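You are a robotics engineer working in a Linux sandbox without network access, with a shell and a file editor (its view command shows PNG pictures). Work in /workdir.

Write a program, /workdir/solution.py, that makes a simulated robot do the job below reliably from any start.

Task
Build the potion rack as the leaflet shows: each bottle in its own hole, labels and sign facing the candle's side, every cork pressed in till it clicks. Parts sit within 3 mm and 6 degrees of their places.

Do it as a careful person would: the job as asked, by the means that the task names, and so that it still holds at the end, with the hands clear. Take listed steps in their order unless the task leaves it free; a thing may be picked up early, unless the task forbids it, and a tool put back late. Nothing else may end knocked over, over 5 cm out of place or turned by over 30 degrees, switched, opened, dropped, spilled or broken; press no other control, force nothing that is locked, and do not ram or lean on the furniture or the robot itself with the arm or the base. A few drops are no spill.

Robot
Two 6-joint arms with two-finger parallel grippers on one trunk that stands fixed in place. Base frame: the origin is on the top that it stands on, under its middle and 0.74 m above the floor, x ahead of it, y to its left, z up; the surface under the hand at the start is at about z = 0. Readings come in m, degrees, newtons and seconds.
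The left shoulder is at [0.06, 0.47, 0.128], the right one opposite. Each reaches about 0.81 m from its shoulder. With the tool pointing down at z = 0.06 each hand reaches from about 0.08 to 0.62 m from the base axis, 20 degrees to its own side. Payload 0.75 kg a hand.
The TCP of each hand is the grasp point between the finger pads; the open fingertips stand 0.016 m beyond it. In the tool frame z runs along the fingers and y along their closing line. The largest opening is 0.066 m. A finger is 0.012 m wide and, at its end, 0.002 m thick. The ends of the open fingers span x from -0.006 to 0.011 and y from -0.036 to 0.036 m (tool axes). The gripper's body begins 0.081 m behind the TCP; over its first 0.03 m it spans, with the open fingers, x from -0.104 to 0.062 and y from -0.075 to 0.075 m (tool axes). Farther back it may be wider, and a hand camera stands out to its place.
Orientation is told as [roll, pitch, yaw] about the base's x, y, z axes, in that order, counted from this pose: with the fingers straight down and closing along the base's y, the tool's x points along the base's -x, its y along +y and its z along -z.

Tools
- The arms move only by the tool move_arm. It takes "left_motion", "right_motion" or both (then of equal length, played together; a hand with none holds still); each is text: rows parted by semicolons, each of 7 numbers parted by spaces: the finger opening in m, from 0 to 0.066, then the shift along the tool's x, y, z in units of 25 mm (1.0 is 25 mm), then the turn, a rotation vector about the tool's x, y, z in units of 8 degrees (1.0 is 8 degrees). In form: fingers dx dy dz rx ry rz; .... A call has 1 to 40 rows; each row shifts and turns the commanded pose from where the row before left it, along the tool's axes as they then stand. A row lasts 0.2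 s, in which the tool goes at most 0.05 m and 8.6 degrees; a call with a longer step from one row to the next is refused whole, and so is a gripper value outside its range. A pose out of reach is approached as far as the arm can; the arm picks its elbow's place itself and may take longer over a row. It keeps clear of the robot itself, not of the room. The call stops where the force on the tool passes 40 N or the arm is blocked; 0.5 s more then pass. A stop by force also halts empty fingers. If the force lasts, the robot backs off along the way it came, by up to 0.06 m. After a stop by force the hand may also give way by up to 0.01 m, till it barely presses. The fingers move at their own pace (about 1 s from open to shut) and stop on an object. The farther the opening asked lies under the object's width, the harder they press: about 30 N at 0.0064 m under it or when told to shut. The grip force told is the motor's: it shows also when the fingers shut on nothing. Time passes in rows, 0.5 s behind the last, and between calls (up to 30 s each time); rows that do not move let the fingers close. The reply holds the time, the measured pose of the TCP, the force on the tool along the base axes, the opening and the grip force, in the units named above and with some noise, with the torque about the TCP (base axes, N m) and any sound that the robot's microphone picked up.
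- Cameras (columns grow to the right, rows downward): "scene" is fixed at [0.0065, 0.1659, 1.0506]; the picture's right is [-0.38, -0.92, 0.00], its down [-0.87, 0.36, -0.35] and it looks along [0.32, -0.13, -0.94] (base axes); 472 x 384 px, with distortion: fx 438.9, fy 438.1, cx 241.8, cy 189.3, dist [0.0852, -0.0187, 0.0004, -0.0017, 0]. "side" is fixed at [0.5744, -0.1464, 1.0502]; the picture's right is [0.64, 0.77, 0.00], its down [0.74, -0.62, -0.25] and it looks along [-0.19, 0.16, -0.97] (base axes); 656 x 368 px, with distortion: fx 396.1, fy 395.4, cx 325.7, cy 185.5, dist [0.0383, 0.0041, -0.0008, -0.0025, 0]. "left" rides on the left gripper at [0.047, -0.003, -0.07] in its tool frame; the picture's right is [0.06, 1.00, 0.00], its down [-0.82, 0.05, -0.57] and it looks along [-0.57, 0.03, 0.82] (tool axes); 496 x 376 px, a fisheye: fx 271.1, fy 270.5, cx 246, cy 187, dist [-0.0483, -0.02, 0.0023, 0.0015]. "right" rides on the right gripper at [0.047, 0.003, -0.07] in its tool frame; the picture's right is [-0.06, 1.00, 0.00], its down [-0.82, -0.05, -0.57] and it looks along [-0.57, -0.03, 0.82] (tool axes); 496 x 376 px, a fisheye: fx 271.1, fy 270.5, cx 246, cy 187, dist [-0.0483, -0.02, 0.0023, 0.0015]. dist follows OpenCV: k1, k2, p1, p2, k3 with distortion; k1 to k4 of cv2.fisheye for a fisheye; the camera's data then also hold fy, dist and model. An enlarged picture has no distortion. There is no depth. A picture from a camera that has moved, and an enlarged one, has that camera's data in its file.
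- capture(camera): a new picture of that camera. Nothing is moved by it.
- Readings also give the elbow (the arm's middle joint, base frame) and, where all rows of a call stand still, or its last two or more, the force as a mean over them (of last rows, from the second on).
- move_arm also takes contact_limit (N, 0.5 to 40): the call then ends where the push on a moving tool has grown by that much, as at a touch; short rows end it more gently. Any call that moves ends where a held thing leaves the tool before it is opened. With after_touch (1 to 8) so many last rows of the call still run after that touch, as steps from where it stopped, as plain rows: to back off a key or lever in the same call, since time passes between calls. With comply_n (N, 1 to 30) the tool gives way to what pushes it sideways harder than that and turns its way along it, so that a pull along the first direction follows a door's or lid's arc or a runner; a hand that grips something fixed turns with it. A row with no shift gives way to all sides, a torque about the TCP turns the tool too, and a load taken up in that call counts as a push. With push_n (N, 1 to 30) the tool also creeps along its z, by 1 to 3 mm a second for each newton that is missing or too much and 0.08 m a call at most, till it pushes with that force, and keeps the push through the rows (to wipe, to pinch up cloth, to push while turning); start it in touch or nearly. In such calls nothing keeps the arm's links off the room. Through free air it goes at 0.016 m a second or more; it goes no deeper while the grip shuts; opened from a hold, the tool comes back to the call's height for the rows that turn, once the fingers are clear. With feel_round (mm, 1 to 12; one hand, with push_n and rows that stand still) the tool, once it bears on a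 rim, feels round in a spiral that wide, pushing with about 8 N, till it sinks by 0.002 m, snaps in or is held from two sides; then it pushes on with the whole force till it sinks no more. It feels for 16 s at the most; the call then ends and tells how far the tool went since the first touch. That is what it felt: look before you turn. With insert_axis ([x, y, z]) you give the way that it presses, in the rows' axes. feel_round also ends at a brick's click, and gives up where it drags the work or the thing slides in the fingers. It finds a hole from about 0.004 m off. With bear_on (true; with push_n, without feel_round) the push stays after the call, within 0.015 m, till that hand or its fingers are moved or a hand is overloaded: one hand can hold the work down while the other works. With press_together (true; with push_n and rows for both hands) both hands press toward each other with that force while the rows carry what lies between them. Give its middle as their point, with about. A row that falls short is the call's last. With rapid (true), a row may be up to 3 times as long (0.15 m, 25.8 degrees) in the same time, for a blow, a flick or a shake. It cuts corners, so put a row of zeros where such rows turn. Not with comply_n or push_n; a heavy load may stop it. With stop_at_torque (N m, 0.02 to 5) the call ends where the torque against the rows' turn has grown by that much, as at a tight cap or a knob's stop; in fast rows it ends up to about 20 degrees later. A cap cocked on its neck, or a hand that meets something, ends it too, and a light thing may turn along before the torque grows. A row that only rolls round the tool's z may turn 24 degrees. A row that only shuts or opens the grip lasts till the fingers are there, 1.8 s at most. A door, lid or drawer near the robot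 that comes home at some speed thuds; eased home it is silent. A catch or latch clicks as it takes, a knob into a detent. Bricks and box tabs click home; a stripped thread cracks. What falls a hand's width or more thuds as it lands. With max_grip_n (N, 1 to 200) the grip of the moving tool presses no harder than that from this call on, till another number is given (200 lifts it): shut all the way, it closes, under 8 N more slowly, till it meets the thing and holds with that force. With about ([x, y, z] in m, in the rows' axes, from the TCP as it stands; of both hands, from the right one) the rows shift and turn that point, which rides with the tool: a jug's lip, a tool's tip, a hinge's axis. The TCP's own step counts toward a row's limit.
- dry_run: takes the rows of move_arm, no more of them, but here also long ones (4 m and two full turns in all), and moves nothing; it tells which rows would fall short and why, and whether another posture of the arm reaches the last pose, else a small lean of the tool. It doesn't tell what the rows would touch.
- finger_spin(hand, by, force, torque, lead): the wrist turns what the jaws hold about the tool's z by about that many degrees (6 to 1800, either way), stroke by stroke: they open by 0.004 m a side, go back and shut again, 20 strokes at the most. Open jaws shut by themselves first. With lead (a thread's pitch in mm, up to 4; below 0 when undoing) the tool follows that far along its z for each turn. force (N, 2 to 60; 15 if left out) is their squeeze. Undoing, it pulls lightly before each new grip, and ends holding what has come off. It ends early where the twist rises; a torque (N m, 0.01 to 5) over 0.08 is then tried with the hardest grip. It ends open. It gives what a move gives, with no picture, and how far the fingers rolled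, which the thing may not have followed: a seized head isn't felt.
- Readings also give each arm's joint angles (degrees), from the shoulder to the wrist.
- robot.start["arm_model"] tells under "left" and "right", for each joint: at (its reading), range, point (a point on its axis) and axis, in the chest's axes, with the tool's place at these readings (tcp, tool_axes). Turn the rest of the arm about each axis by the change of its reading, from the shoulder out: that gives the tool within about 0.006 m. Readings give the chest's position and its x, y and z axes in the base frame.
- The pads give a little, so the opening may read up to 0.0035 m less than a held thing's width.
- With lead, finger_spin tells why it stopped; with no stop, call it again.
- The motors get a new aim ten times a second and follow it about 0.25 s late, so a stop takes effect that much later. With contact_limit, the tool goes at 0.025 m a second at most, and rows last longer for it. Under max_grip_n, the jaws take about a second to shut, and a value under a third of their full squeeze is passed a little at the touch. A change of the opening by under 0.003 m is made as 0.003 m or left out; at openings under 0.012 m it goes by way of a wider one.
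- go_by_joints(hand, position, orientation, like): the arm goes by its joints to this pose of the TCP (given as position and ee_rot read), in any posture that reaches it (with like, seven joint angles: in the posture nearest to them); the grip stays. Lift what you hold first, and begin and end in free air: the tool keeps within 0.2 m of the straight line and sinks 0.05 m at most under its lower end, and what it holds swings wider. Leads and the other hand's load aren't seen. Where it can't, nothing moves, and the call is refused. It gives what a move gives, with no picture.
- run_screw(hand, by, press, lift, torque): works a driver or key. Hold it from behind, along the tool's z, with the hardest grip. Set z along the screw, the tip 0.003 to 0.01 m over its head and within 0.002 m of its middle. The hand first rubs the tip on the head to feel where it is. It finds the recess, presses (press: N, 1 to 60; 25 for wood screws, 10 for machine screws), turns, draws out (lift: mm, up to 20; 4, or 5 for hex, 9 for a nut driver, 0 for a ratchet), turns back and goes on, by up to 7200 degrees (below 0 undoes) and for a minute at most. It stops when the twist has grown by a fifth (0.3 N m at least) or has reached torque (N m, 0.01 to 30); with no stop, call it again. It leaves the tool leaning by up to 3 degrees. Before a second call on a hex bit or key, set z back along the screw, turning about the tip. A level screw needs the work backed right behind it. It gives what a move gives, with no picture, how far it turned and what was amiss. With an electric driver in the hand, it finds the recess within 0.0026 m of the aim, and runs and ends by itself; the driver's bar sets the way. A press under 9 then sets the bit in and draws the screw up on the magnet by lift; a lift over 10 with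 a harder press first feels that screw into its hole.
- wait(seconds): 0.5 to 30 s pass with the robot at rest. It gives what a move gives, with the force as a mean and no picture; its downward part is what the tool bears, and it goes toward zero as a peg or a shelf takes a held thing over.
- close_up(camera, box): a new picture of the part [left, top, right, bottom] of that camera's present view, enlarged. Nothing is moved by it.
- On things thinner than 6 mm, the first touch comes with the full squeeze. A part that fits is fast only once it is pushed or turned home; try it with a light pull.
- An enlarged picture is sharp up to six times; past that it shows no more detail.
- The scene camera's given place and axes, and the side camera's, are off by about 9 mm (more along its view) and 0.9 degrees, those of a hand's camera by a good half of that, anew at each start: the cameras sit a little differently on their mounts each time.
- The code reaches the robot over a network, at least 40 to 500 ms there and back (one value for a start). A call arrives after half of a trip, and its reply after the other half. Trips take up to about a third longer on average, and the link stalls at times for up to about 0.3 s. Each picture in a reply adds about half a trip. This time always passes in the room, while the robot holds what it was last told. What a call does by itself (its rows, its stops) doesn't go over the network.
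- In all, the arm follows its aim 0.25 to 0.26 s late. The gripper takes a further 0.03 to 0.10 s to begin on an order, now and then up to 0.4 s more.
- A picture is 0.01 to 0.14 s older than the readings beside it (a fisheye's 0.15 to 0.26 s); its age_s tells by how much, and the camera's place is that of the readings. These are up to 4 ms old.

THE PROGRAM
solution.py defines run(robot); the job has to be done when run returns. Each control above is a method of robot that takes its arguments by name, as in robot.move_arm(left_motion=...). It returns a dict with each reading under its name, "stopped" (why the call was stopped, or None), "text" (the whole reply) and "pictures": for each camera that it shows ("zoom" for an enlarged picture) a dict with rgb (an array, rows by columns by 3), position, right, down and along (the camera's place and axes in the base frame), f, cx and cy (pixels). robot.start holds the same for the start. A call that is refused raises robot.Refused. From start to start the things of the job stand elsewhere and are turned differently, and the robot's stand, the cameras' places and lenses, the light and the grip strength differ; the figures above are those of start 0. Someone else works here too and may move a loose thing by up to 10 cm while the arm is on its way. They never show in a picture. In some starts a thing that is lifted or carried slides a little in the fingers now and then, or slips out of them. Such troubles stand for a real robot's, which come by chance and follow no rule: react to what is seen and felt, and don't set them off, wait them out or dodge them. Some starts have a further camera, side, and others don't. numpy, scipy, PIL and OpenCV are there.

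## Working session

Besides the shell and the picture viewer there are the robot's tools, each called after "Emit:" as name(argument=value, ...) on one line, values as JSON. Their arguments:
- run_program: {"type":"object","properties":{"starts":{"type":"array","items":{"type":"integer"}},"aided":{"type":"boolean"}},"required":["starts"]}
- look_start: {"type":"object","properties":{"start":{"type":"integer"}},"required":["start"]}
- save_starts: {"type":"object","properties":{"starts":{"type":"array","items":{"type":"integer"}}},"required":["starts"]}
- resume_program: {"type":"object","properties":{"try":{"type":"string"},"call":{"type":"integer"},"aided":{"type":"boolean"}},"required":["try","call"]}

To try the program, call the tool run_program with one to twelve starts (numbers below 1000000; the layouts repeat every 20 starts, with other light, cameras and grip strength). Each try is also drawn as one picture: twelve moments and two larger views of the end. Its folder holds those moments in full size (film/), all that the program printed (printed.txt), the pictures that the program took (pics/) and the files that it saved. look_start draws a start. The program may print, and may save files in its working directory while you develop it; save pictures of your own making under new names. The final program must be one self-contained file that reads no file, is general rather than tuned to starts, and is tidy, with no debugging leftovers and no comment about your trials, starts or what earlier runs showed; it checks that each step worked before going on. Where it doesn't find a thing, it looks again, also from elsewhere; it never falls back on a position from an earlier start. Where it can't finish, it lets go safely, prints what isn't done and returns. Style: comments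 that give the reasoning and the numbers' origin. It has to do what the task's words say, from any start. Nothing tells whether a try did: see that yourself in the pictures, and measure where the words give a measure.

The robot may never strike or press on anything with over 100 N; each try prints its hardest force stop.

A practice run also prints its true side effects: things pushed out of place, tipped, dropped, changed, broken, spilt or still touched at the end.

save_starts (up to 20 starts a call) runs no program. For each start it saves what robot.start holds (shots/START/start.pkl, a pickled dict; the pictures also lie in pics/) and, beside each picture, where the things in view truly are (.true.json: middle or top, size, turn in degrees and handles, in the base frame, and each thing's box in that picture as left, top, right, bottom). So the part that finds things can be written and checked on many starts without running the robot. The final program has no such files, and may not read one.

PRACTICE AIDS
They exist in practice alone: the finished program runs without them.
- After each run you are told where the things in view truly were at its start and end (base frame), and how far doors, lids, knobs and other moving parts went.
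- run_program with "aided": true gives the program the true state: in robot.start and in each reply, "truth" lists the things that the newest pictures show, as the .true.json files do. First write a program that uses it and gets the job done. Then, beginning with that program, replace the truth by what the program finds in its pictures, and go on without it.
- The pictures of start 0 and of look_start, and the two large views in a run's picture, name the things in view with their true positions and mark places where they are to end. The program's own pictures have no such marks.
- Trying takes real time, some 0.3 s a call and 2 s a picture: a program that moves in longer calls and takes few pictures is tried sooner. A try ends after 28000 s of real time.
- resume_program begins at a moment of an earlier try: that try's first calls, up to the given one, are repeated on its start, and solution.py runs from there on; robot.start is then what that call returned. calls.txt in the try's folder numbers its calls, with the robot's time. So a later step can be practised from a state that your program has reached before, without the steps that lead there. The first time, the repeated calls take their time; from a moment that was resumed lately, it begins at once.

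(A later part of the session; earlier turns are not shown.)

```bash
cd /workdir && cat src/40_vision.py
```

```text
# ------------------------------------------------------------------ fitting shapes to pictures

OPPONENT = np.array([[1 / 3, 1 / 3, 1 / 3], [1, -1, 0], [0.5, 0.5, -1]], np.float32)


def ramp(x, zero, one):
    return np.clip((x - zero) / (one - zero), 0, 1)


def tone_map(rgb, name):
    """Colours are told by u = log(red / green) and v = log(blue / green), which shading leaves alone. With the
    board balanced to BOARD_RGB, wood of any shade lies near u + 0.3 v = 0.2, v < -0.25."""
    log = np.log(rgb + 4)
    u, v, light = log[..., 0] - log[..., 1], log[..., 2] - log[..., 1], rgb.mean(-1)
    return {
        "red": lambda: ramp(u + 0.5 * v, 0.36, 0.52) * ramp(v, 0.1, -0.05) * ramp(u, 0.55, 0.7),
        "green": lambda: ramp(u + 0.3 * v, 0.0, -0.14) * ramp(v, -0.2, -0.35),
        "blue": lambda: ramp(v - u, -0.2, 0.0) * ramp(u, 0.2, 0.1) * ramp(light, 25, 35),
        "purple": lambda: ramp(v + 0.5 * u, 0.16, 0.32) * ramp(v, -0.15, -0.03) * ramp(u, 0.25, 0.35),
        "orange": lambda: ramp(u + 0.3 * v, 0.29, 0.38) * ramp(v, -0.4, -0.55) * ramp(u + 0.5 * v, 0.6, 0.45),
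        "flame": lambda: ramp(v, -0.8, -1.0) * ramp(u, 0.8, 0.65) * ramp(u, 0.25, 0.35) * ramp(light, 35, 50),
        "tan": lambda: ramp(np.abs(u + 0.3 * v - 0.17), 0.2, 0.13) * ramp(v, -0.28, -0.38),
        "slate": lambda: ramp(v, -0.3, -0.15) * ramp(light, 18, 32) * ramp(np.abs(u - 0.28), 0.25, 0.15),
        "black": lambda: ramp(rgb[..., 0], 90, 55),
    }[name]().astype(np.float32)


class View:
    """An enlarged (so undistorted) picture, and the pose of its camera in the frame that the fits are made in."""

    def __init__(self, picture, T, white=(1, 1, 1), scale=1.0):
        self.picture, self.white, self.scale = picture, white, scale
        rgb = cv2.resize(picture["rgb"].astype(np.float32), None, fx=scale, fy=scale, interpolation=cv2.INTER_AREA)
        self.f, self.centre = picture["f"] * scale, np.array([picture["cx"], picture["cy"]]) * scale - 0.5
        self.rgb = rgb / np.float32(white)
        self.size = np.array(self.rgb.shape[1::-1])
        self.colour = cv2.GaussianBlur(self.rgb, (0, 0), 0.6) @ OPPONENT.T
        self.T, self.tones = T, {}

    def reduced(self, scale):
        return self if scale == 1 else View(self.picture, self.T, self.white, self.scale * scale)

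    def widened(self):
        """The same camera with a picture three times as wide, for geometry only."""
        wide = copy.copy(self)
        wide.size, wide.centre = 3 * self.size, self.centre + self.size
        return wide

    def project(self, points):
        local = apply(inv(self.T), points)
        return local[..., :2] / np.maximum(local[..., 2:], 1e-3) * self.f + self.centre

    def depth(self, point):
        return (point - self.T[:3, 3]) @ self.T[:3, 2]

    def ray(self, pixel):
        pixel = np.asarray(pixel, float)
        return np.concatenate([(pixel - self.centre) / self.f, np.ones(pixel.shape[:-1] + (1,))], -1) @ self.T[:3, :3].T

    def at_height(self, pixel, z):
        ray = self.ray(pixel)
        return self.T[:3, 3] + ray * (z - self.T[2, 3]) / ray[..., 2:]

    def inside(self, pixels, border=0):
        return np.all((pixels >= border) & (pixels <= self.size - 1 - border), axis=-1)

    def tone(self, name):
        """How well each pixel has that colour, from 0 to 1."""
        if name not in self.tones:
            self.tones[name] = tone_map(cv2.GaussianBlur(self.rgb, (0, 0), 1.0), name)
        return self.tones[name]


def sample(image, pixels):
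    pixels = np.asarray(pixels, np.float32)
    flat = pixels.reshape(len(pixels), -1, 2)
    values = cv2.remap(image, flat[..., 0], flat[..., 1], cv2.INTER_LINEAR, borderMode=cv2.BORDER_REPLICATE)
    return values.reshape(pixels.shape[:-1] + image.shape[2:])


def unseen(view, points, others, margin=1.5 * MM):
    """Which points lie behind one of the others, a list of (shape, pose)."""
    hidden = np.zeros(len(points), bool)
    eye, rays = view.T[:3, 3], unit(points - view.T[:3, 3])
    for shape, T in others:
        to_middle = apply(T, shape.middle) - eye
        near = np.linalg.norm(np.cross(rays, to_middle), axis=1) < shape.radius + 2 * margin
        if near.any():
            hidden[near] |= shape.hides(apply(inv(T), eye), apply(inv(T), points[near]), margin)
    return hidden


class Outline:
    """Points along those edges of a shape that a view shows."""

    def __init__(self, view, shape, T, others=(), count=260):
        E = shape.edges
        eye = apply(inv(T), view.T[:3, 3])
        # A face that is seen almost edge on only mirrors what lies behind it.
        front1, front2 = (np.sum(unit(eye - E[:, :3]) * E[:, k:k + 3], 1) > 0.04 for k in (6, 9))
        a, b = view.project(apply(T, E[:, :3])), view.project(apply(T, E[:, 3:6]))
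        ahead = np.minimum(view.depth(apply(T, E[:, :3])), view.depth(apply(T, E[:, 3:6]))) > 0.01
        framed = np.all((np.maximum(a, b) > 0) & (np.minimum(a, b) < view.size), axis=1)
        shown = ahead & framed & ((front1 != front2) | (front1 & (E[:, 12] == 0)))
        length = np.where(shown, np.linalg.norm(b - a, axis=1), 0)
        ends = np.cumsum(length)
        pitch = np.clip(ends[-1] / count, 3.0, 9.0)
        along = np.arange(2.0, ends[-1], pitch)
        i = np.searchsorted(ends, along)
        t = 1 - (ends[i] - along) / length[i]
        local = E[i, :3] + t[:, None] * (E[i, 3:6] - E[i, :3])
        lifted = local + 0.3 * MM * unit(E[i, 6:9] + E[i, 9:12])
        pixels = view.project(apply(T, local))
        keep = view.inside(pixels, 3) & ~shape.hides(eye, lifted, -0.05 * MM)
        keep[keep] = ~unseen(view, apply(T, lifted[keep]), others)
        alike = [other for other in others if shape.tone and other[0].tone == shape.tone]    # no edge shows against these
        keep[keep] = ~unseen(view, apply(T, eye + 9 * (local[keep] - eye)), alike)
        i, self.local, self.pixels = i[keep], local[keep], pixels[keep]
        normal = unit(b - a)[i][:, ::-1] * (1, -1)
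        outward = view.project(apply(T, lifted[keep])) - self.pixels
        self.normal = normal * np.where(np.sum(normal * outward, 1) < 0, -1, 1)[:, None]
        self.rim = (front1 != front2)[i]                       # on the silhouette, as against a crease
        self.brink = np.sum(E[i, 6:9] * E[i, 9:12], 1) < -0.99  # of a face, with its own shaded wall perhaps beyond
        self.length = pitch * np.sum(view.depth(apply(T, self.local[self.rim]))) / view.f
        self.tones = E[i, 13].astype(int)
        self.view, self.shape, self.index, self.t = view, shape, i, t[keep]

    def __len__(self):
        return len(self.local)

    def slopes(self, T):
        """How far each point moves along its normal, in pixels, for a nudge of the pose."""
        points = apply(T, self.local)
        local = apply(inv(self.view.T), points)
        z = local[:, 2:]
        across = np.c_[self.normal, -np.sum(self.normal * local[:, :2], 1, keepdims=True) / z] * self.view.f / z
        across = across @ self.view.T[:3, :3].T
        return np.c_[np.cross(points - T[:3, 3], across), across]

    def evidence(self, reach):
        """For each point and each whole-pixel offset along its normal, how much it looks like that edge (0 to 1),
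        and the offset refined to a part of a pixel. Averaging along the edge mutes stripes and dots."""
        steps = np.arange(-reach - 2, reach + 3)
        line = self.pixels[:, None] + steps[:, None] * self.normal[:, None]
        tangent = self.normal[:, None, ::-1] * (1, -1)
        profile = sum(sample(self.view.colour, line + k * tangent) for k in (-2.5, -1.2, 0, 1.2, 2.5)) / 5
        step = np.linalg.norm(profile[:, 2:] - profile[:, :-2], axis=2)
        before, peak, after = step[:, :-2], step[:, 1:-1], step[:, 2:]
        contrast = peak / (profile[:, 2:-2, 0] + 25)
        score = contrast ** 2 / (contrast ** 2 + 0.06 ** 2) * (peak >= before) * (peak > after)
        darker = ramp(profile[:, 4:, 0] / (profile[:, :-4, 0] + 1), 0.8, 0.6)
        for tone in set(self.tones) - {0}:
            own = self.tones == tone
            inner, outer = (sample(self.view.tone(TONES[tone]), line[own, 2:-2] + k * self.normal[own, None])
                            for k in (-2.5, 2.5))
            ends = np.maximum(1 - 0.85 * outer, darker[own] * self.brink[own, None])
            if TONES[tone] == "black":          # shade looks black too, but less so
                ends = 0.4 + 0.6 * ramp((profile[own, 4:, 0] + 3) / (profile[own, :-4, 0] + 3), 1.05, 1.3)
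                ends *= 1 - 0.35 * outer
            score[own] *= np.where(self.rim[own, None], inner * ends, 0.5 * np.minimum(inner, outer))
        fine = 0.5 * (after - before) / np.maximum(2 * peak - before - after, 1e-6)
        return score * self.view.inside(line[:, 2:-2], 1), steps[2:-2] + fine.clip(-0.5, 0.5)

    def slide(self, reach):
        """The shift in the picture, within reach pixels, at which the edges are best met, and how well."""
        score = self.evidence(int(reach * 1.42) + 2)[0].astype(np.float32)
        score = cv2.GaussianBlur(cv2.dilate(score, np.ones((1, 3))), (7, 1), 1.2)
        grid = np.arange(-reach, reach + 1, 1 + reach // 30)
        shifts = np.stack(np.meshgrid(grid, grid), -1).reshape(-1, 2)
        columns = np.rint(self.normal @ shifts.T).astype(int) + score.shape[1] // 2
        total = np.take_along_axis(score, columns, 1).mean(0) * (1 - 0.1 * np.sum(shifts ** 2, 1) / reach ** 2)
        return shifts[total.argmax()], total.max()


class Fit:
    """A shape's pose from the edges in some views. info is what the pictures alone tell about it (an inverse
    covariance), support the share of the silhouette that was found where the pose puts it, and score the same
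    weighed by how clearly and how closely."""

    def __init__(self, shape, guess, cov, views, others=(), start=None, widest=5.0):
        self.T, self.info, self.pull = (guess if start is None else start), np.zeros((6, 6)), np.zeros(6)
        self.support, self.score, self.count, self.cov, self.shape = 0.0, 0.0, 0, cov, shape
        prior = np.linalg.inv(cov)
        for width in np.geomspace(widest, 1, 1 + round(2.5 * math.log(widest))):
            self.outlines = [o for o in (Outline(v, shape, self.T, others) for v in views) if len(o) >= 8]
            if not self.outlines:
                self.support = self.score = 0.0
                return
            J, offset, weight = (np.concatenate(x) for x in zip(*(self.match(o, width) for o in self.outlines)))
            off, d = gap(self.T, guess), np.zeros(6)
            for _ in range(4):
                # Neighbouring points err together, so each counts as if it were good to 1.5 pixels only.
                w = weight / (1 + ((offset - J @ d) / (0.6 * width)) ** 2) / 1.5 ** 2
                self.info = J.T @ (J * w[:, None])
                d = np.linalg.solve(self.info + prior, J.T @ (w * offset) - prior @ off)
            self.T, left = nudge(self.T, d), offset - J @ d
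            self.pull, self.cov = J.T @ (w * left), np.linalg.inv(self.info + prior)
            rim = np.concatenate([o.rim for o in self.outlines])
            self.found = (weight > 0.2) & (np.abs(left) < 1.5)
            self.count, self.support = int(self.found.sum()), self.found[rim].sum() / max(rim.sum(), 12)
            self.score = np.sum((np.sqrt(weight) * np.exp(-left ** 2 / 3))[rim]) / max(rim.sum(), 12)

    def match(self, outline, width):
        score, offset = outline.evidence(int(2.5 * width) + 1)
        best = np.argmax(score * np.exp(-0.5 * (offset / (1.5 * width)) ** 2), 1)
        rows = np.arange(len(best))
        return outline.slopes(self.T), offset[rows, best], score[rows, best]


def locate(shape, guess, cov, views, others=(), starts=None, keep=3):
    """Fit a shape whose pose is known only roughly: first slide each starting pose over the first picture and
    along the line of sight, as far as cov allows, then refine the most promising ones."""
    view, slid = views[0], []
    for T in starts or [guess]:
        outline = Outline(view, shape, T, others, 160)
        if len(outline) < 8:
            continue
        J, middle = outline.slopes(T), apply(T, outline.local.mean(0))
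        reach = int(np.clip(2.5 * np.sqrt(np.percentile(np.sum(J[:, 3:] @ cov[3:, 3:] * J[:, 3:], 1), 80)), 6, 110))
        ray = unit(middle - view.T[:3, 3])
        deep = 2 * math.sqrt(ray @ cov[3:, 3:] @ ray)
        steps = min(3, int(deep * np.percentile(np.abs(J[:, 3:] @ ray), 80) / 4))      # of about 4 pixels
        for k in range(-steps, steps + 1):
            moved = shift(*ray * deep * k / (steps + 0.3)) @ T
            pixels, score = (Outline(view, shape, moved, others, 160) or outline).slide(reach)
            slid.append((score, shift(*view.T[:3, :2] @ pixels * view.depth(middle) / view.f) @ moved, T))
    slid.sort(key=lambda s: -s[0])
    best = None
    for start, T, widest in [(start, T, 4) for _, start, T in slid[:keep]] + [(guess, guess, 5), (guess, guess, 16)]:
        fit = Fit(shape, T, cov, views, others, start, widest)
        best = fit if best is None or fit.score > best.score else best
        if best.support > 0.95:
            break
    return best
```

```bash
cd /workdir && cat src/50_arm.py
```

```text
# ------------------------------------------------------------------ the arms

CHEST = np.array([0, 0, 0.128])
UPPER_ARM, FOREARM, HAND = 0.3059, 0.3, 0.1997      # link lengths out of robot.start["arm_model"]
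LINK = np.array([[0, 0, 1.0], [0, 1, 0], [-1, 0, 0]])
# Joints as used here: bearing, upper arm's rise, elbow's bend, forearm's roll, wrist's bend, hand's roll. The
# limits are the left arm's. They keep some degrees inside the arm's own, off the trunk (which the arm meets at a
# bearing of -77), and off the straight elbow and wrist, where control is lost.
LOWEST = np.array([-74, 14, 24, -150, 14, -168])
HIGHEST = np.array([120, 150, 155, 150, 120, 168])
ELBOW_ROOM = 0.07       # an elbow 0.1 m outside its shoulder would touch the wall beside the table
# How far the readings may be off (degrees, mm): joint zeros, sag under the links' weight, the stand, the camera.
ERROR_SIZES = np.r_[[2.0] * 6, [1.0] * 7, 0.5, 0.5, 1.5, 10, 10, 4, [0.6] * 3, 5, 5, 7]
# By how many degrees each joint trails its command when it falls and when it rises; refined as the arm moves.
TRAIL = np.array([[-0.12, 0.1, -0.5, -0.15, -0.2, -0.2], [0.12, 1.8, 0.05, 0.15, 0.2, 0.2]])


class Failure(Exception):
    """A step did not work; whoever catches this looks again and tries anew, or gives up."""


def camera_pose(picture):
    return pose(np.array([picture["right"], picture["down"], picture["along"]]).T, picture["position"])


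class Arm:
    """One arm. The robot is told poses as its motors read them; all other poses here are true ones, got from the
    readings by way of a model of their errors."""

    def __init__(self, robot, side):
        self.robot, self.side, self.sign = robot, side, 1 if side == "left" else -1
        self.shoulder = CHEST + robot.start["arm_model"][side]["point"][1]
        self.lens = robot.start["pictures"][side]
        self.errors, self.white = np.zeros(len(ERROR_SIZES)), np.ones(3)
        self.note(robot.start)
        self.aim, self.grip, self.trail = self.read, self.opening, TRAIL.copy()
        self.given_mount = inv(self.read) @ camera_pose(self.lens)
        self.home = pose(DOWN, (0.28, 0.37 * self.sign, 0.24))
        self.held, self.hold = None, None       # the part in the fingers, and its pose in the tool frame

    def note(self, reply):
        self.reply = reply
        self.read = pose(rot("zyx", *reply[self.side + "_ee_rot"][::-1]) @ DOWN, reply[self.side + "_position"])
        self.q = self.backward(self.read)
        self.opening, self.force = reply[self.side + "_opening"], np.array(reply[self.side + "_contact_force"])

    def forward(self, q):
        elbow, wrist = self.joints_at(q)
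        R = rot("zyxyx", q[0], q[2] - q[1], *q[3:]) @ LINK
        return pose(R, wrist + HAND * R[:, 2])

    def joints_at(self, q):
        elbow = self.shoulder + UPPER_ARM * rot("zy", q[0], -q[1])[:, 0]
        return elbow, elbow + FOREARM * rot("zy", q[0], q[2] - q[1])[:, 0]

    def backward(self, T):
        """The joint readings for a pose, or for a stack of poses."""
        (x, y, z), tool = (T[..., :3, 3] - HAND * T[..., :3, 2] - self.shoulder).T, T[..., :3, :3].T
        cosine = (x * x + y * y + z * z - UPPER_ARM ** 2 - FOREARM ** 2) / (2 * UPPER_ARM * FOREARM)
        bearing, bend = np.arctan2(y, x), np.arccos(np.clip(cosine, -1, 1))
        rise = np.arctan2(z, np.hypot(x, y)) + np.arctan2(FOREARM * np.sin(bend), UPPER_ARM + FOREARM * np.cos(bend))
        c, s = np.cos(bearing), np.sin(bearing)
        out, side = c * tool[:, 0] + s * tool[:, 1], c * tool[:, 1] - s * tool[:, 0]
        c, s = np.cos(bend - rise), np.sin(bend - rise)
        along, up = c * out - s * tool[:, 2], s * out + c * tool[:, 2]      # the tool's axes in the forearm's
        return np.degrees([bearing, rise, bend, np.arctan2(side[2], -up[2]), np.arccos(np.clip(along[2], -1, 1)),
                           np.arctan2(along[1], -along[0])]).T

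    def strain(self, T):
        """A cost that grows as joints near their limits, and is infinite past them."""
        q = self.backward(T) * (self.sign, 1, 1, 1, 1, 1)
        outward = UPPER_ARM * np.cos(np.radians(q[..., 1:2])) * np.sin(np.radians(q[..., :1]))
        spare = np.concatenate([np.minimum(q - LOWEST, HIGHEST - q) / (6, 20, 20, 20, 20, 20),
                                (ELBOW_ROOM - outward) / 0.03], -1)
        return np.where(spare.min(-1) > 0, np.sum(ramp(spare, 1, 0) ** 2, -1) + 2 * ramp(q[..., 2], 70, 24) ** 2, math.inf)

    def model(self, q, errors=None):
        """The tool's true pose at these joint readings. Each joint sags by the levers of the weights beyond it."""
        e = self.errors if errors is None else errors
        along, across = (self.forward(q)[:3, 2] @ rot("z", q[0]))[:2]
        upper, fore = np.cos(np.radians([q[1], q[1] - q[2]]))
        sag = [0, e[6] * upper + e[7] * fore + e[8] * along, e[9] * fore + e[10] * along, e[11] * across, e[12] * along, 0]
        R = turn(np.radians(e[13:16]))
        return pose(R, self.shoulder - R @ self.shoulder + e[16:19] * MM) @ self.forward(q + e[:6] + sag)

    def mount(self, errors=None):
        e = self.errors if errors is None else errors
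        return nudge(self.given_mount, np.r_[np.radians(e[19:22]), e[22:] * MM])

    def to_read(self, T):
        """What the robot reads when its tool truly is at T."""
        R = T
        for _ in range(3):
            R = T @ inv(self.model(self.backward(R))) @ R
        return R

    @property
    def T(self):
        return self.model(self.q)

    def play(self, aims, grip=None, **options):
        """Take the commanded pose through these, a row each. Tells why the robot stopped, if it did."""
        self.grip = float(np.clip(self.grip if grip is None else grip, 0, 0.066))
        rows = []
        for B in aims:
            for T in line(self.aim, B, 0.045, 8):
                step = inv(self.aim) @ T
                numbers = self.grip, *step[:3, 3] / 0.025, *np.degrees(rotvec(step[:3, :3])) / 8
                rows.append(" ".join(f"{x:.5f}" for x in numbers))
                self.aim = T
        for i in range(0, len(rows), 40):
            self.note(self.robot.move_arm(**{self.side + "_motion": "; ".join(rows[i:i + 40])}, **options))
            if self.reply["stopped"]:
                self.aim = self.read
                return self.reply["stopped"]
            if "out of reach" in self.reply["text"] or "measured one" in self.reply["text"]:
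                self.sync()
                return "out of reach"
        return None

    def sync(self):
        """Make the commanded pose a known one: this is the only call that takes an absolute pose."""
        angles = Rotation.from_matrix(self.read[:3, :3] @ DOWN).as_euler("xyz", degrees=True)
        self.aim = self.read
        self.note(self.robot.go_by_joints(hand=self.side, position=self.read[:3, 3].tolist(), orientation=angles.tolist()))

    def drive(self, path, free=True, **options):
        """Take the joints through these readings. Friction lets each trail its command, so the command leads by
        that much, in the direction in which the joint is going."""
        last, lead, aims = self.q, self.backward(self.aim) - self.q, []
        run = np.zeros(6)
        for i, q in enumerate(path):
            ahead = path[min(i + 2, len(path) - 1)] - last
            lead = np.where(np.abs(ahead) < 0.06, lead, np.where(ahead > 0, self.trail[1], self.trail[0]))
            run = np.where(run * (q - last) < 0, 0, run) + q - last
            aims.append(self.forward(q + lead))
            last = q
        stopped = self.play(aims + aims[-1:], **options)
        lag = self.backward(self.aim) - self.q
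        if not stopped and free:
            self.trail += 0.3 * np.array([run < -1, run > 1]) * np.clip(lag - self.trail, -0.8, 0.8)
        return stopped

    def joints_for(self, T):
        return self.backward(self.to_read(T))

    def move(self, T, step=0.01, **options):
        """Go straight to a true pose."""
        return self.drive([self.joints_for(P) for P in line(self.T, T, step, 5)], **options)

    def follow(self, legs):
        """Go along lists of true poses, with a still row after each so that the corners aren't cut."""
        return self.drive([self.joints_for(T) for leg in legs for T in leg + leg[-1:] * (len(leg) > 1)])

    def joint_steps(self, point, target):
        """By how much the three big joints must turn to bring a point of the tool frame to a target."""
        steps = np.zeros(3)
        for _ in range(2):
            q = self.q + np.r_[steps, 0, 0, 0]
            at = apply(self.model(q), point)
            J = np.array([apply(self.model(q + d), point) - at for d in 0.1 * np.eye(6)[:3]]).T / 0.1
            steps += np.linalg.solve(J, target - at)
        return steps, J

    def steer(self, point, target, within, height):
        """Bring a point of the tool frame to a target, within tolerances sideways and in height. Only the big
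        joints are used, since those of the wrist stick and then jump by 2 mm."""
        for self.count in range(16):
            error = target - apply(self.T, point)
            if math.hypot(*error[:2]) < within and abs(error[2]) < height:
                return True
            steps, J = self.joint_steps(point, target)
            if abs(steps[1]) * np.linalg.norm(J[:, 1]) < height:     # the shoulder has the most slack: spare it
                steps = np.insert(np.linalg.lstsq(J[:, ::2] * [[1], [1], [0.2]], error * (1, 1, 0.2))[0], 1, 0)
            steps = np.r_[steps * (np.abs(steps) * np.linalg.norm(J, axis=0) > 0.5 * within), 0, 0, 0]
            aim, way = self.backward(self.aim), np.sign(steps)
            slack = np.maximum(way * (self.q + np.where(way > 0, self.trail[1], self.trail[0]) - aim), 0)
            if self.play([self.forward(aim + 0.7 * steps + 0.5 * way * slack)]):
                break
        return False

    def push_joints(self, steps, rows=1, share=0.5):
        """Turn joints by small steps, and by a share of the slack if they aren't yet pulling that way."""
        aim, way = self.backward(self.aim), np.sign(steps)
        aim += share * way * np.maximum(way * (self.q + np.where(way > 0, self.trail[1], self.trail[0]) - aim), 0)
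        return self.play([self.forward(aim + np.multiply(steps, (i + 1) / rows)) for i in range(rows)])

    def relax(self, joints):
        aim = self.backward(self.aim)
        aim[joints] = (self.q + self.trail.mean(0))[joints]
        self.play([self.forward(aim)])

    def line_up(self, point, target, within, above):
        for self.count in range(24):
            steps, J = self.joint_steps(point, target)
            lever = np.linalg.norm(J, axis=0)
            steps[1] += above / lever[1]
            off = np.abs(steps) * np.linalg.norm(np.cross(J.T, J[:, 1] / lever[1]), axis=1) > within
            off[1] = steps[1] * lever[1] < -1.5 * MM or steps[1] * lever[1] > 0.7 * above
            if not off.any():
                return True
            self.push_joints(np.r_[0.7 * steps * off, 0, 0, 0])
        return False

    def press(self, force, rows, **options):
        """Push straight down with a force for so many rows."""
        stopped = self.play([self.aim] * rows, push_n=force, insert_axis=(-self.aim[2, :3]).tolist(), **options)
        return stopped

    def fingers(self, opening):
        self.play([self.aim] * 3, opening)

    def box_for(self, low, high):
        """The box in the fisheye picture whose corners, once undistorted, span from low to high (as tangents)."""
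        lens = self.lens
        K, dist = np.array([[lens["f"], 0, lens["cx"]], [0, lens["fy"], lens["cy"]], [0, 0, 1.0]]), np.array(lens["dist"], float)
        asked, size = np.array([low, high]), np.array(lens["rgb"].shape[1::-1])
        for _ in range(6):
            box = cv2.fisheye.distortPoints(asked[None], K, dist)[0].clip([[0, 0], [30, 30]], [size - 30, size])
            got = cv2.fisheye.undistortPoints(np.array([list(itertools.product(*box.T))]), K, dist)[0]
            asked += 0.5 * np.clip([low - got.min(0), high - got.max(0)], -0.3, 0.3)
        return np.r_[box[0], np.maximum(box[1], box[0] + 30)]

    def look(self, points=None, margin=0.0):
        """An enlarged picture of these points with a margin (m) round them, or of all that lies before the fingers."""
        box = np.array([75, 0, 420, 200])
        if points is not None:
            local = apply(inv(self.T @ self.mount()), np.reshape(points, (-1, 3)))
            depth = np.maximum(local[:, 2:], 0.03)
            low, high = (((local[:, :2] + k * margin) / depth).clip((-1.3, -0.85), (1.3, 0.85)) for k in (-1, 1))
            box = self.box_for(low.min(0), high.max(0))
        picture = self.robot.close_up(camera=self.side, box=[int(x) for x in box])["pictures"]["zoom"]
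        self.q = self.backward(camera_pose(picture) @ inv(self.given_mount))
        # The shapes are good to 0.2 mm, which is to stay within a pixel.
        scale = 1.0 if points is None else min(1.0, 5000 * np.median(depth) / picture["f"])
        view = View(picture, self.T @ self.mount(), self.white, scale)
        view.q, view.opening, view.mount = self.q, self.opening, self.mount()
        return view

    def eye_on(self, point, R, distance, off=12):
        """The tool pose, turned as R, at which the camera has a point so many degrees off the tool's direction."""
        return pose(R, point - R @ (rot("y", -off)[:, 2] * distance + self.mount()[:3, 3]))
```

```bash
cd /workdir && cat src/55_calibrate.py src/60_room.py src/62_kinds.py src/70_bench.py
```

```text
# ------------------------------------------------------------------ finding the readings' errors

def fingers_in(view):
    """The fingers as they hide things in this view."""
    return fingers_shape(view.opening), view.T @ inv(view.mount)


class Calibration:
    """Fits both arms' error models, and the kit's x, y and yaw, to sightings of the fingers and of the kit."""

    def __init__(self, arms, rough):
        self.arms, self.rough, self.sightings = arms, rough, []
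        self.sizes = np.r_[ERROR_SIZES, ERROR_SIZES, 25, 25, 4]
        self.x, self.cov = np.zeros(len(self.sizes)), np.diag(self.sizes ** 2)

    def plinth(self, x):
        return nudge(self.rough, np.r_[0, 0, math.radians(x[-1]), x[-3:-1] * MM, 0])

    def own(self, arm):
        return np.arange(len(ERROR_SIZES)) + len(ERROR_SIZES) * self.arms.index(arm)

    def expected(self, arm, q, x):
        """The kit's pose in the camera's frame or, with no joint readings given, that of the fingers."""
        errors = x[self.own(arm)]
        return inv(arm.mount(errors)) @ (np.eye(4) if q is None else inv(arm.model(q, errors)) @ self.plinth(x))

    def slopes(self, arm, q, eye):
        """How the thing seems to move, in front of a camera at eye, when each unknown grows by one."""
        J, now = np.zeros((6, len(self.x))), eye @ self.expected(arm, q, self.x)
        for i in [*self.own(arm), -3, -2, -1]:
            J[:, i] = gap(eye @ self.expected(arm, q, self.x + 0.01 * np.eye(len(self.x))[i]), now) / 0.01
        return J

    def sight(self, arm, view, shape, q, others=(), start=None, least=0.7):
        """Look for the kit or the fingers in a view, and keep the sighting if it is a clear one."""
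        T, J = view.T @ self.expected(arm, q, self.x), self.slopes(arm, q, view.T)
        noise = about(spread(0.06, 0.2), view.T, T)
        fit = locate(shape, T, 3 * (J @ self.cov @ J.T + noise), [view], others, None if start is None else [start])
        snap(fit, 'cal')
        print('   cal', arm.side, q is None, round(fit.support, 2), fit.count, fmt(gap(fit.T, T)))
        if fit.support < least or fit.count < 40:
            return False
        soften = np.linalg.inv(np.eye(6) + fit.info @ noise)
        self.sightings.append((arm, q, view.T, fit.T, soften @ fit.info, soften @ fit.pull))
        self.solve()
        return True

    def solve(self):
        for _ in range(2):
            A = np.diag(self.sizes ** -2.0)
            b = -A @ self.x
            for arm, q, eye, seen, info, pull in self.sightings:
                off = gap(eye @ self.expected(arm, q, self.x), seen)
                J, weight = self.slopes(arm, q, eye), 1 / math.sqrt(1 + off @ info @ off / 30)
                A += weight * J.T @ info @ J
                b += weight * J.T @ (pull - info @ off)
            self.cov = np.linalg.inv(A)
            self.x = self.x + self.cov @ b
        for arm in self.arms:
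            arm.errors = self.x[self.own(arm)]

# ------------------------------------------------------------------ keeping clear of things

def skin(sections, step):
    """Points, about step mm apart, on the walls between four-cornered sections."""
    points = []
    for low, high in zip(sections, sections[1:]):
        for t in np.linspace(0, 1, 2 + int(np.abs(high - low).max() / step)):
            ring = low + t * (high - low)
            for a, b in zip(ring, np.roll(ring, -1, 0)):
                points += list(np.linspace(a, b, 1 + int(np.linalg.norm(b - a) / step), endpoint=False))
    return np.array(points) * MM


def box_skin(corners, step):
    low, high = corners[:4], corners[4:]
    return skin([0 * low + low.mean(0), low, high, 0 * high + high.mean(0)], step)


# The gripper's body in the tool frame: rail, camera with its stalk, the larger camera housing, motor and wrist.
BODY = [block(30, 75, -102, -81), block(16, 10, -97, -72, 46), block(22, 30, -132, -86, -84),
        block(38, 30, -225, -102)]
BODY_POINTS = np.concatenate([box_skin(corners, 16) for corners in BODY])
BODY_ROOM = 7 * MM      # the body is farther from what the camera measures than the fingers are, and less well known
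HAND_SHAPE = Shape().solid(np.concatenate(BODY + [block(8, 36, 15, 16)])).done()


@functools.lru_cache(maxsize=None)
def hand_points(opening):
    """Points on the hand, and how much more room than the fingertips each of them needs."""
    fingers = np.concatenate([skin(sections[k], step) for sections in finger_sections(opening)
                              for k, step in ((slice(0, 3), 9), (slice(2, 4), 4))])
    return np.r_[fingers, BODY_POINTS], np.r_[ramp(fingers[:, 2], 0, -0.06) * 3 * MM, [BODY_ROOM] * len(BODY_POINTS)]


def stands_shape():
    """The robot's post and the feet of its arms."""
    s = Shape().lathe(52, 0, 52, 20).lathe(45, 0, 45, 900)
    for y in (-470, 470):
        s.solid(np.r_[np.c_[circle(115, 60, y), [0] * 32], np.c_[circle(80, 60, y), [170] * 32]][::4])
    return s.done()


STANDS = stands_shape(), np.eye(4)


def furniture(plinth):
    """What stands fixed round the plinth, as (shape, pose)."""
    leaflet = Shape().solid([(x, y, z) for y in (-212, 212) for x, z in ((183, -21), (318, 246), (380, -21))])
    holders = Shape()
    for y in (-290, 290):
        holders.solid(block(21, 11, -13, -3, 125, y))
    for y in (-64, 64):
        holders.solid(block(10, 17, -13, -3, 135, y))
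    for x, y in itertools.product((-30, 30), (-121, 121)):
        holders.solid(block(17, 4, -13, -5, x, y))
    for y in (-46, 46):
        holders.solid(block(30, 4, -13, -5, -98, y))
    walls = Shape().solid(block(500, 50, -21, 900, 0, -655)).solid(block(50, 700, -21, 900, 450, 0))
    cloths = Shape().solid(block(70, 70, -21, 30, 0, 515)).solid(block(50, 60, -21, 20, 35, -510))
    fixed = leaflet.done(), holders.done(), walls.done(), cloths.done(), PLINTH
    return [(shape, plinth) for shape in fixed] + [STANDS, (BOARD, plinth @ BOARD_AT)]


class Obstacles:
    def __init__(self, things):
        self.things = [(shape, inv(T), *self.bounds(apply(T, shape.points))) for shape, T in things]

    @staticmethod
    def bounds(points, margin=0.03):
        return points.min(0) - margin, points.max(0) + margin

    def clearance(self, points, room=0.0):
        """The least distance from the points to the table or a thing, told up to about 2 cm."""
        room = np.broadcast_to(room, len(points))
        least, (low, high) = min(0.02, (points[:, 2] - room).min()), self.bounds(points, 0)
        for shape, back, start, end in self.things:
            if np.all(high > start) and np.all(low < end):
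                near = np.all((points > start) & (points < end), axis=1)
                if near.any():
                    least = min(least, (shape.distance(apply(back, points[near])) - room[near]).min())
        return least

    def hand(self, T, opening):
        points, room = hand_points(round(opening, 3))
        return self.clearance(apply(T, points), room)


def lifted(arm, T, height):
    """T brought up to a height, and moved sideways as far as the arm's limits demand."""
    steps = np.array(list(itertools.product(np.arange(-15, 16) * 0.01, repeat=2)))
    options = np.tile(raised(T, max(0, height - T[2, 3])), (len(steps), 1, 1))
    options[:, :2, 3] += steps
    return options[np.argmin(arm.strain(options) + 30 * np.linalg.norm(steps, axis=1))] if height else T


def route(arm, goal, obstacles):
    """Legs of a free way to the goal: up, across by the joints (which also unwinds the wrist), and down."""
    def clearance(poses):
        least = min(obstacles.hand(T, arm.opening) for T in poses)
        if arm.held is not None:
            least = min(least, *(obstacles.clearance(apply(T @ arm.hold, arm.held.kind.skin)) for T in poses))
        return least

    def by_joints(A, B):
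        a, b = arm.backward(A), arm.backward(B)
        count = 1 + int(max(np.abs(b - a)[:3].max() / 3, np.abs(b - a).max() / 6))
        return [arm.forward(a + (b - a) * (i + 1) / count) for i in range(count)]

    start, best = arm.T, (-math.inf, None)
    tight = min(clearance([start]), clearance([goal]), 4 * MM) - 1 * MM
    for detour, height in itertools.product((False, True), (0, 0.12, 0.16, 0.2, 0.24, 0.28, 0.32)):
        A, B = lifted(arm, start, height), lifted(arm, goal, height)
        stops = [A, lifted(arm, arm.home, height), B] if detour else [A, B]
        legs = [line(start, A, 0.02, 7), *(by_joints(*pair) for pair in zip(stops, stops[1:])), line(B, goal, 0.02, 7)]
        allowed = np.isfinite(arm.strain(np.array(sum(legs, []))))
        if not allowed[allowed.argmax():].all():        # it may begin outside the limits, but not leave them
            continue
        # On the move the arm trails and sags by up to 15 mm.
        spare = min(clearance(sum(legs[1:-1], [A])) - 0.017, clearance(legs[0] + legs[-1]) - tight)
        best = max(best, (spare, legs), key=lambda option: option[0])
        if spare >= 0:
            break
    if best[0] < -0.012:
        raise Failure("no free way for the " + arm.side + " hand")
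    return best[1]

# ------------------------------------------------------------------ parts and ways to hold them

PINCH = np.array([2.5, 0, 11]) * MM     # the middle of the patch that grips, 5 mm behind the fingertips
Grasp = collections.namedtuple("Grasp", "T width cost")        # T is the tool's pose in the part's frame
# What gives a part away in a picture: colours, the point where they centre, their spread (mm), their least share.
Mark = collections.namedtuple("Mark", "tones point size share")
LEANS = (0, 10, -10, 20, -20, 30, -30, 38, -38, 45, -45, 52, -52, 60, -60)


def grasps(point, yaws, width, cost=0.0, leans=LEANS):
    """Grasps at a point (mm), closing along the part's y turned by each yaw, and leaning about that line."""
    turns = [rot("zy", yaw, lean) @ DOWN for yaw in yaws for lean in leans]
    return [Grasp(pose(R, np.multiply(point, MM) - R @ PINCH), width * MM, cost) for R in turns]


class Kind:
    """entry is how far above its place (mm) a part first meets what takes it, and push the force (N) that sets it
    there. A round part is the same at any yaw."""

    def __init__(self, name, shape, entry, ways, rests, mark, is_round=False):
        self.name, self.shape, self.entry, self.rests, self.round = name, shape, entry * MM, rests, is_round
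        self.mark = mark
        self.grasps = [g for g in ways if shape.distance(apply(g.T, BODY_POINTS)).min() > 8 * MM]
        self.turns = np.array([pose(rot("z", yaw)) for yaw in range(0, 360, 15 if is_round else 360)])
        points = np.r_[shape.edges[:, :3], (shape.edges[:, :3] + shape.edges[:, 3:6]) / 2]
        self.skin = points[np.unique((points / 0.005).round(), axis=0, return_index=True)[1]]


def any_yaw(R, span=360, step=15):
    return [rot("z", yaw) @ R for yaw in range(0, span, step)]


SIDES, FACES = (0, 180), (90, 270)
UPRIGHT, LYING = np.eye(3), rot("y", 90)
QUARTERS = [pose(R) for R in any_yaw(UPRIGHT, step=90)]
FLAT = [any_yaw(rot("x", 90), step=10), any_yaw(rot("x", -90), step=10)]
END_KIND = Kind("end", END, 9, grasps((0, 0, 65), SIDES, 6) + grasps((0, 0, 90), SIDES, 6, 1.0), [],
                Mark(["black"], EZ * 0.04, 14, 0.5))
SHELF_KIND = Kind("shelf", SHELF, 96, grasps((0, 0, 1), SIDES, 15, leans=LEANS[:7]), [any_yaw(UPRIGHT, 180, 6)],
                  Mark(["orange"], SHELF.middle, 50, 0.5))
SIGN_KIND = Kind("sign", SIGN, 22, grasps((0, 0, 24), FACES, 4), [], Mark(["purple"], SIGN.middle, 40, 0.4))
BOTTLE_KIND = Kind("bottle", BOTTLE, 22, grasps((0, 0, 42), SIDES + FACES, 30), [any_yaw(UPRIGHT, 90), any_yaw(LYING)],
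                   Mark(COLOURS, EZ * 0.04, 12, 0.05))
CORK_KIND = Kind("cork", CORK, 8, grasps((0, 0, 15), (0,), 19), [[UPRIGHT], [rot("y", 180)], any_yaw(LYING, step=30)],
                 Mark(["tan"], CORK.middle, 7, 0.5), True)
CANDLE_KIND = Kind("candle", CANDLE, 8, grasps((0, 0, 32), (0,), 16), [[UPRIGHT], any_yaw(LYING)],
                   Mark(["flame"], EZ * 0.051, 4, 0.02), True)


class Part:
    """place is its pose in the finished rack, from the middle of the plinth's top; hosts are the parts that take
    it there, if other than the plinth."""

    def __init__(self, name, kind, place, hosts=(), T=None, colour=None):
        self.name, self.kind, self.shape, self.T, self.colour = name, kind, kind.shape, T, colour
        self.votes, self.last_seen = None, None     # for the label being on each face; where it was before it got lost
        self.place, self.hosts, self.placed = shift(*np.multiply(place, MM)), hosts, False

    @property
    def middle(self):
        return apply(self.T, self.shape.middle)

    def label_known(self):
        return self.votes is None or np.sum(self.votes > 0) == 1 or np.sum(self.votes < 0) == 3

    def lose(self):
        self.last_seen, self.T, self.placed = self.middle, None, False


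def kit(plinth):
    """The parts in the leaflet's order. The bottles run from left to right as in COLOURS, 46 mm apart."""
    ends = [Part(name + " end", END_KIND, (12, 97 * side, -9), T=plinth @ END_AT[side])
            for name, side in (("right", -1), ("left", 1))]
    shelf = Part("shelf", SHELF_KIND, (12, 0, 18), ends, plinth @ SHELF_AT)
    bottles = [Part(c + " bottle", BOTTLE_KIND, (12, 69 - 46 * i, 0), [shelf], colour=c)
               for i, c in enumerate(COLOURS)]
    corks = [Part(f"cork of the {b.name}", CORK_KIND, b.place[:3, 3] / MM + (0, 0, 58), [b]) for b in bottles]
    sign = Part("sign", SIGN_KIND, (12, 0, 92), ends, plinth @ SIGN_AT)
    return [*ends, shelf, *bottles, *corks, sign, Part("candle", CANDLE_KIND, (-29, -62, -8))]

# ------------------------------------------------------------------ the bench: what stands where

class Bench:
    def __init__(self, robot):
        self.arms = [Arm(robot, "right"), Arm(robot, "left")]
        self.plinth, self.parts, self.fixed = None, [], [STANDS]

    def lay_out(self, plinth):
        self.plinth, self.parts, self.fixed = plinth, kit(plinth), furniture(plinth)

    def ground(self, point):
        """The height of the plinth, the board or the table under a point."""
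        for shape, T in ((PLINTH, self.plinth), (BOARD, self.plinth @ BOARD_AT)):
            if np.all(np.abs(apply(inv(T), point)[:2]) < shape.points.max(0)[:2]):
                return T[2, 3]
        return 0.0

    def off_rim(self, point):
        """The outward direction if a point is within 35 mm of the board's rim, else None."""
        T = self.plinth @ BOARD_AT
        local = apply(inv(T), point)[:2]
        beyond = np.abs(local) - BOARD.points.max(0)[:2]
        axis = beyond.argmax()
        return T[:3, axis] * np.sign(local[axis]) if abs(beyond[axis]) < 0.035 else None

    def things(self, *but):
        held = [arm.held for arm in self.arms]
        return [(p.shape, p.T) for p in self.parts if p.T is not None and p not in but and p not in held]

    def obstacles(self, arm, *but):
        others = [(HAND_SHAPE, other.T) for other in self.arms if arm and other is not arm]
        return Obstacles(self.fixed + others + self.things(*but))

    def screens(self, arm, view, *but):
        """All that may hide something in this view."""
        held = [(arm.held.shape, arm.T @ arm.hold)] if arm.held is not None and arm.held not in but else []
        return [fingers_in(view)] + held + self.fixed[:2] + self.things(*but)

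    def vantage(self, point, distance, slants, worth=lambda sight: 0, *but):
        """The best place from which a hand's camera has a free sight of a point, between its open fingers and
        slanting by so many degrees from the vertical, as (arm, tool pose, direction of sight); or None."""
        options, obstacles = [], self.obstacles(None)
        for arm, yaw, slant, off in itertools.product(self.arms, range(0, 360, 20), slants, (30, 10)):
            T = arm.eye_on(point, rot("zy", yaw, off - slant) @ DOWN, distance, off)
            sight, strain = unit(point - (T @ arm.mount())[:3, 3]), arm.strain(T)
            way = distance_between(T, arm.T) + degrees_between(T, arm.T) / 300
            cost = strain + 2 * np.linalg.norm(T[:2, 3] - arm.shoulder[:2]) + 1.5 * way - worth(sight)
            if strain < 3 and cost < math.inf and arm.held is None:
                options.append((cost, arm, T, sight))
        for _, arm, T, sight in sorted(options, key=lambda option: option[0]):
            eye = collections.namedtuple("Eye", "T")(T @ arm.mount())
            if not unseen(eye, point[None], self.fixed[:1] + self.things(*but), 0.015)[0]:
                if min(obstacles.hand(T, 0.066), obstacles.hand(raised(T, -0.03), 0.066)) > 0.012:
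                    return arm, T, sight
        return None

    def stand_at(self, vantage):
        arm, T, sight = vantage
        arm.grip = 0.066
        self.travel(arm, T)
        return arm, sight

    def missing(self):
        return [part for part in self.parts if part.T is None]

    def is_vacant(self, point):
        return Obstacles(self.things()).clearance(point[None]) > 0

    def travel(self, arm, goal):
        """Take one arm to a pose, with the other one out of the way."""
        for other in self.arms:
            if other is not arm and distance_between(other.T, other.home) > 0.05:
                self.go(other, other.home)
        self.go(arm, goal)

    def go(self, arm, goal):
        stopped = arm.follow(route(arm, goal, self.obstacles(arm)))
        if stopped:
            raise Failure(stopped)
```

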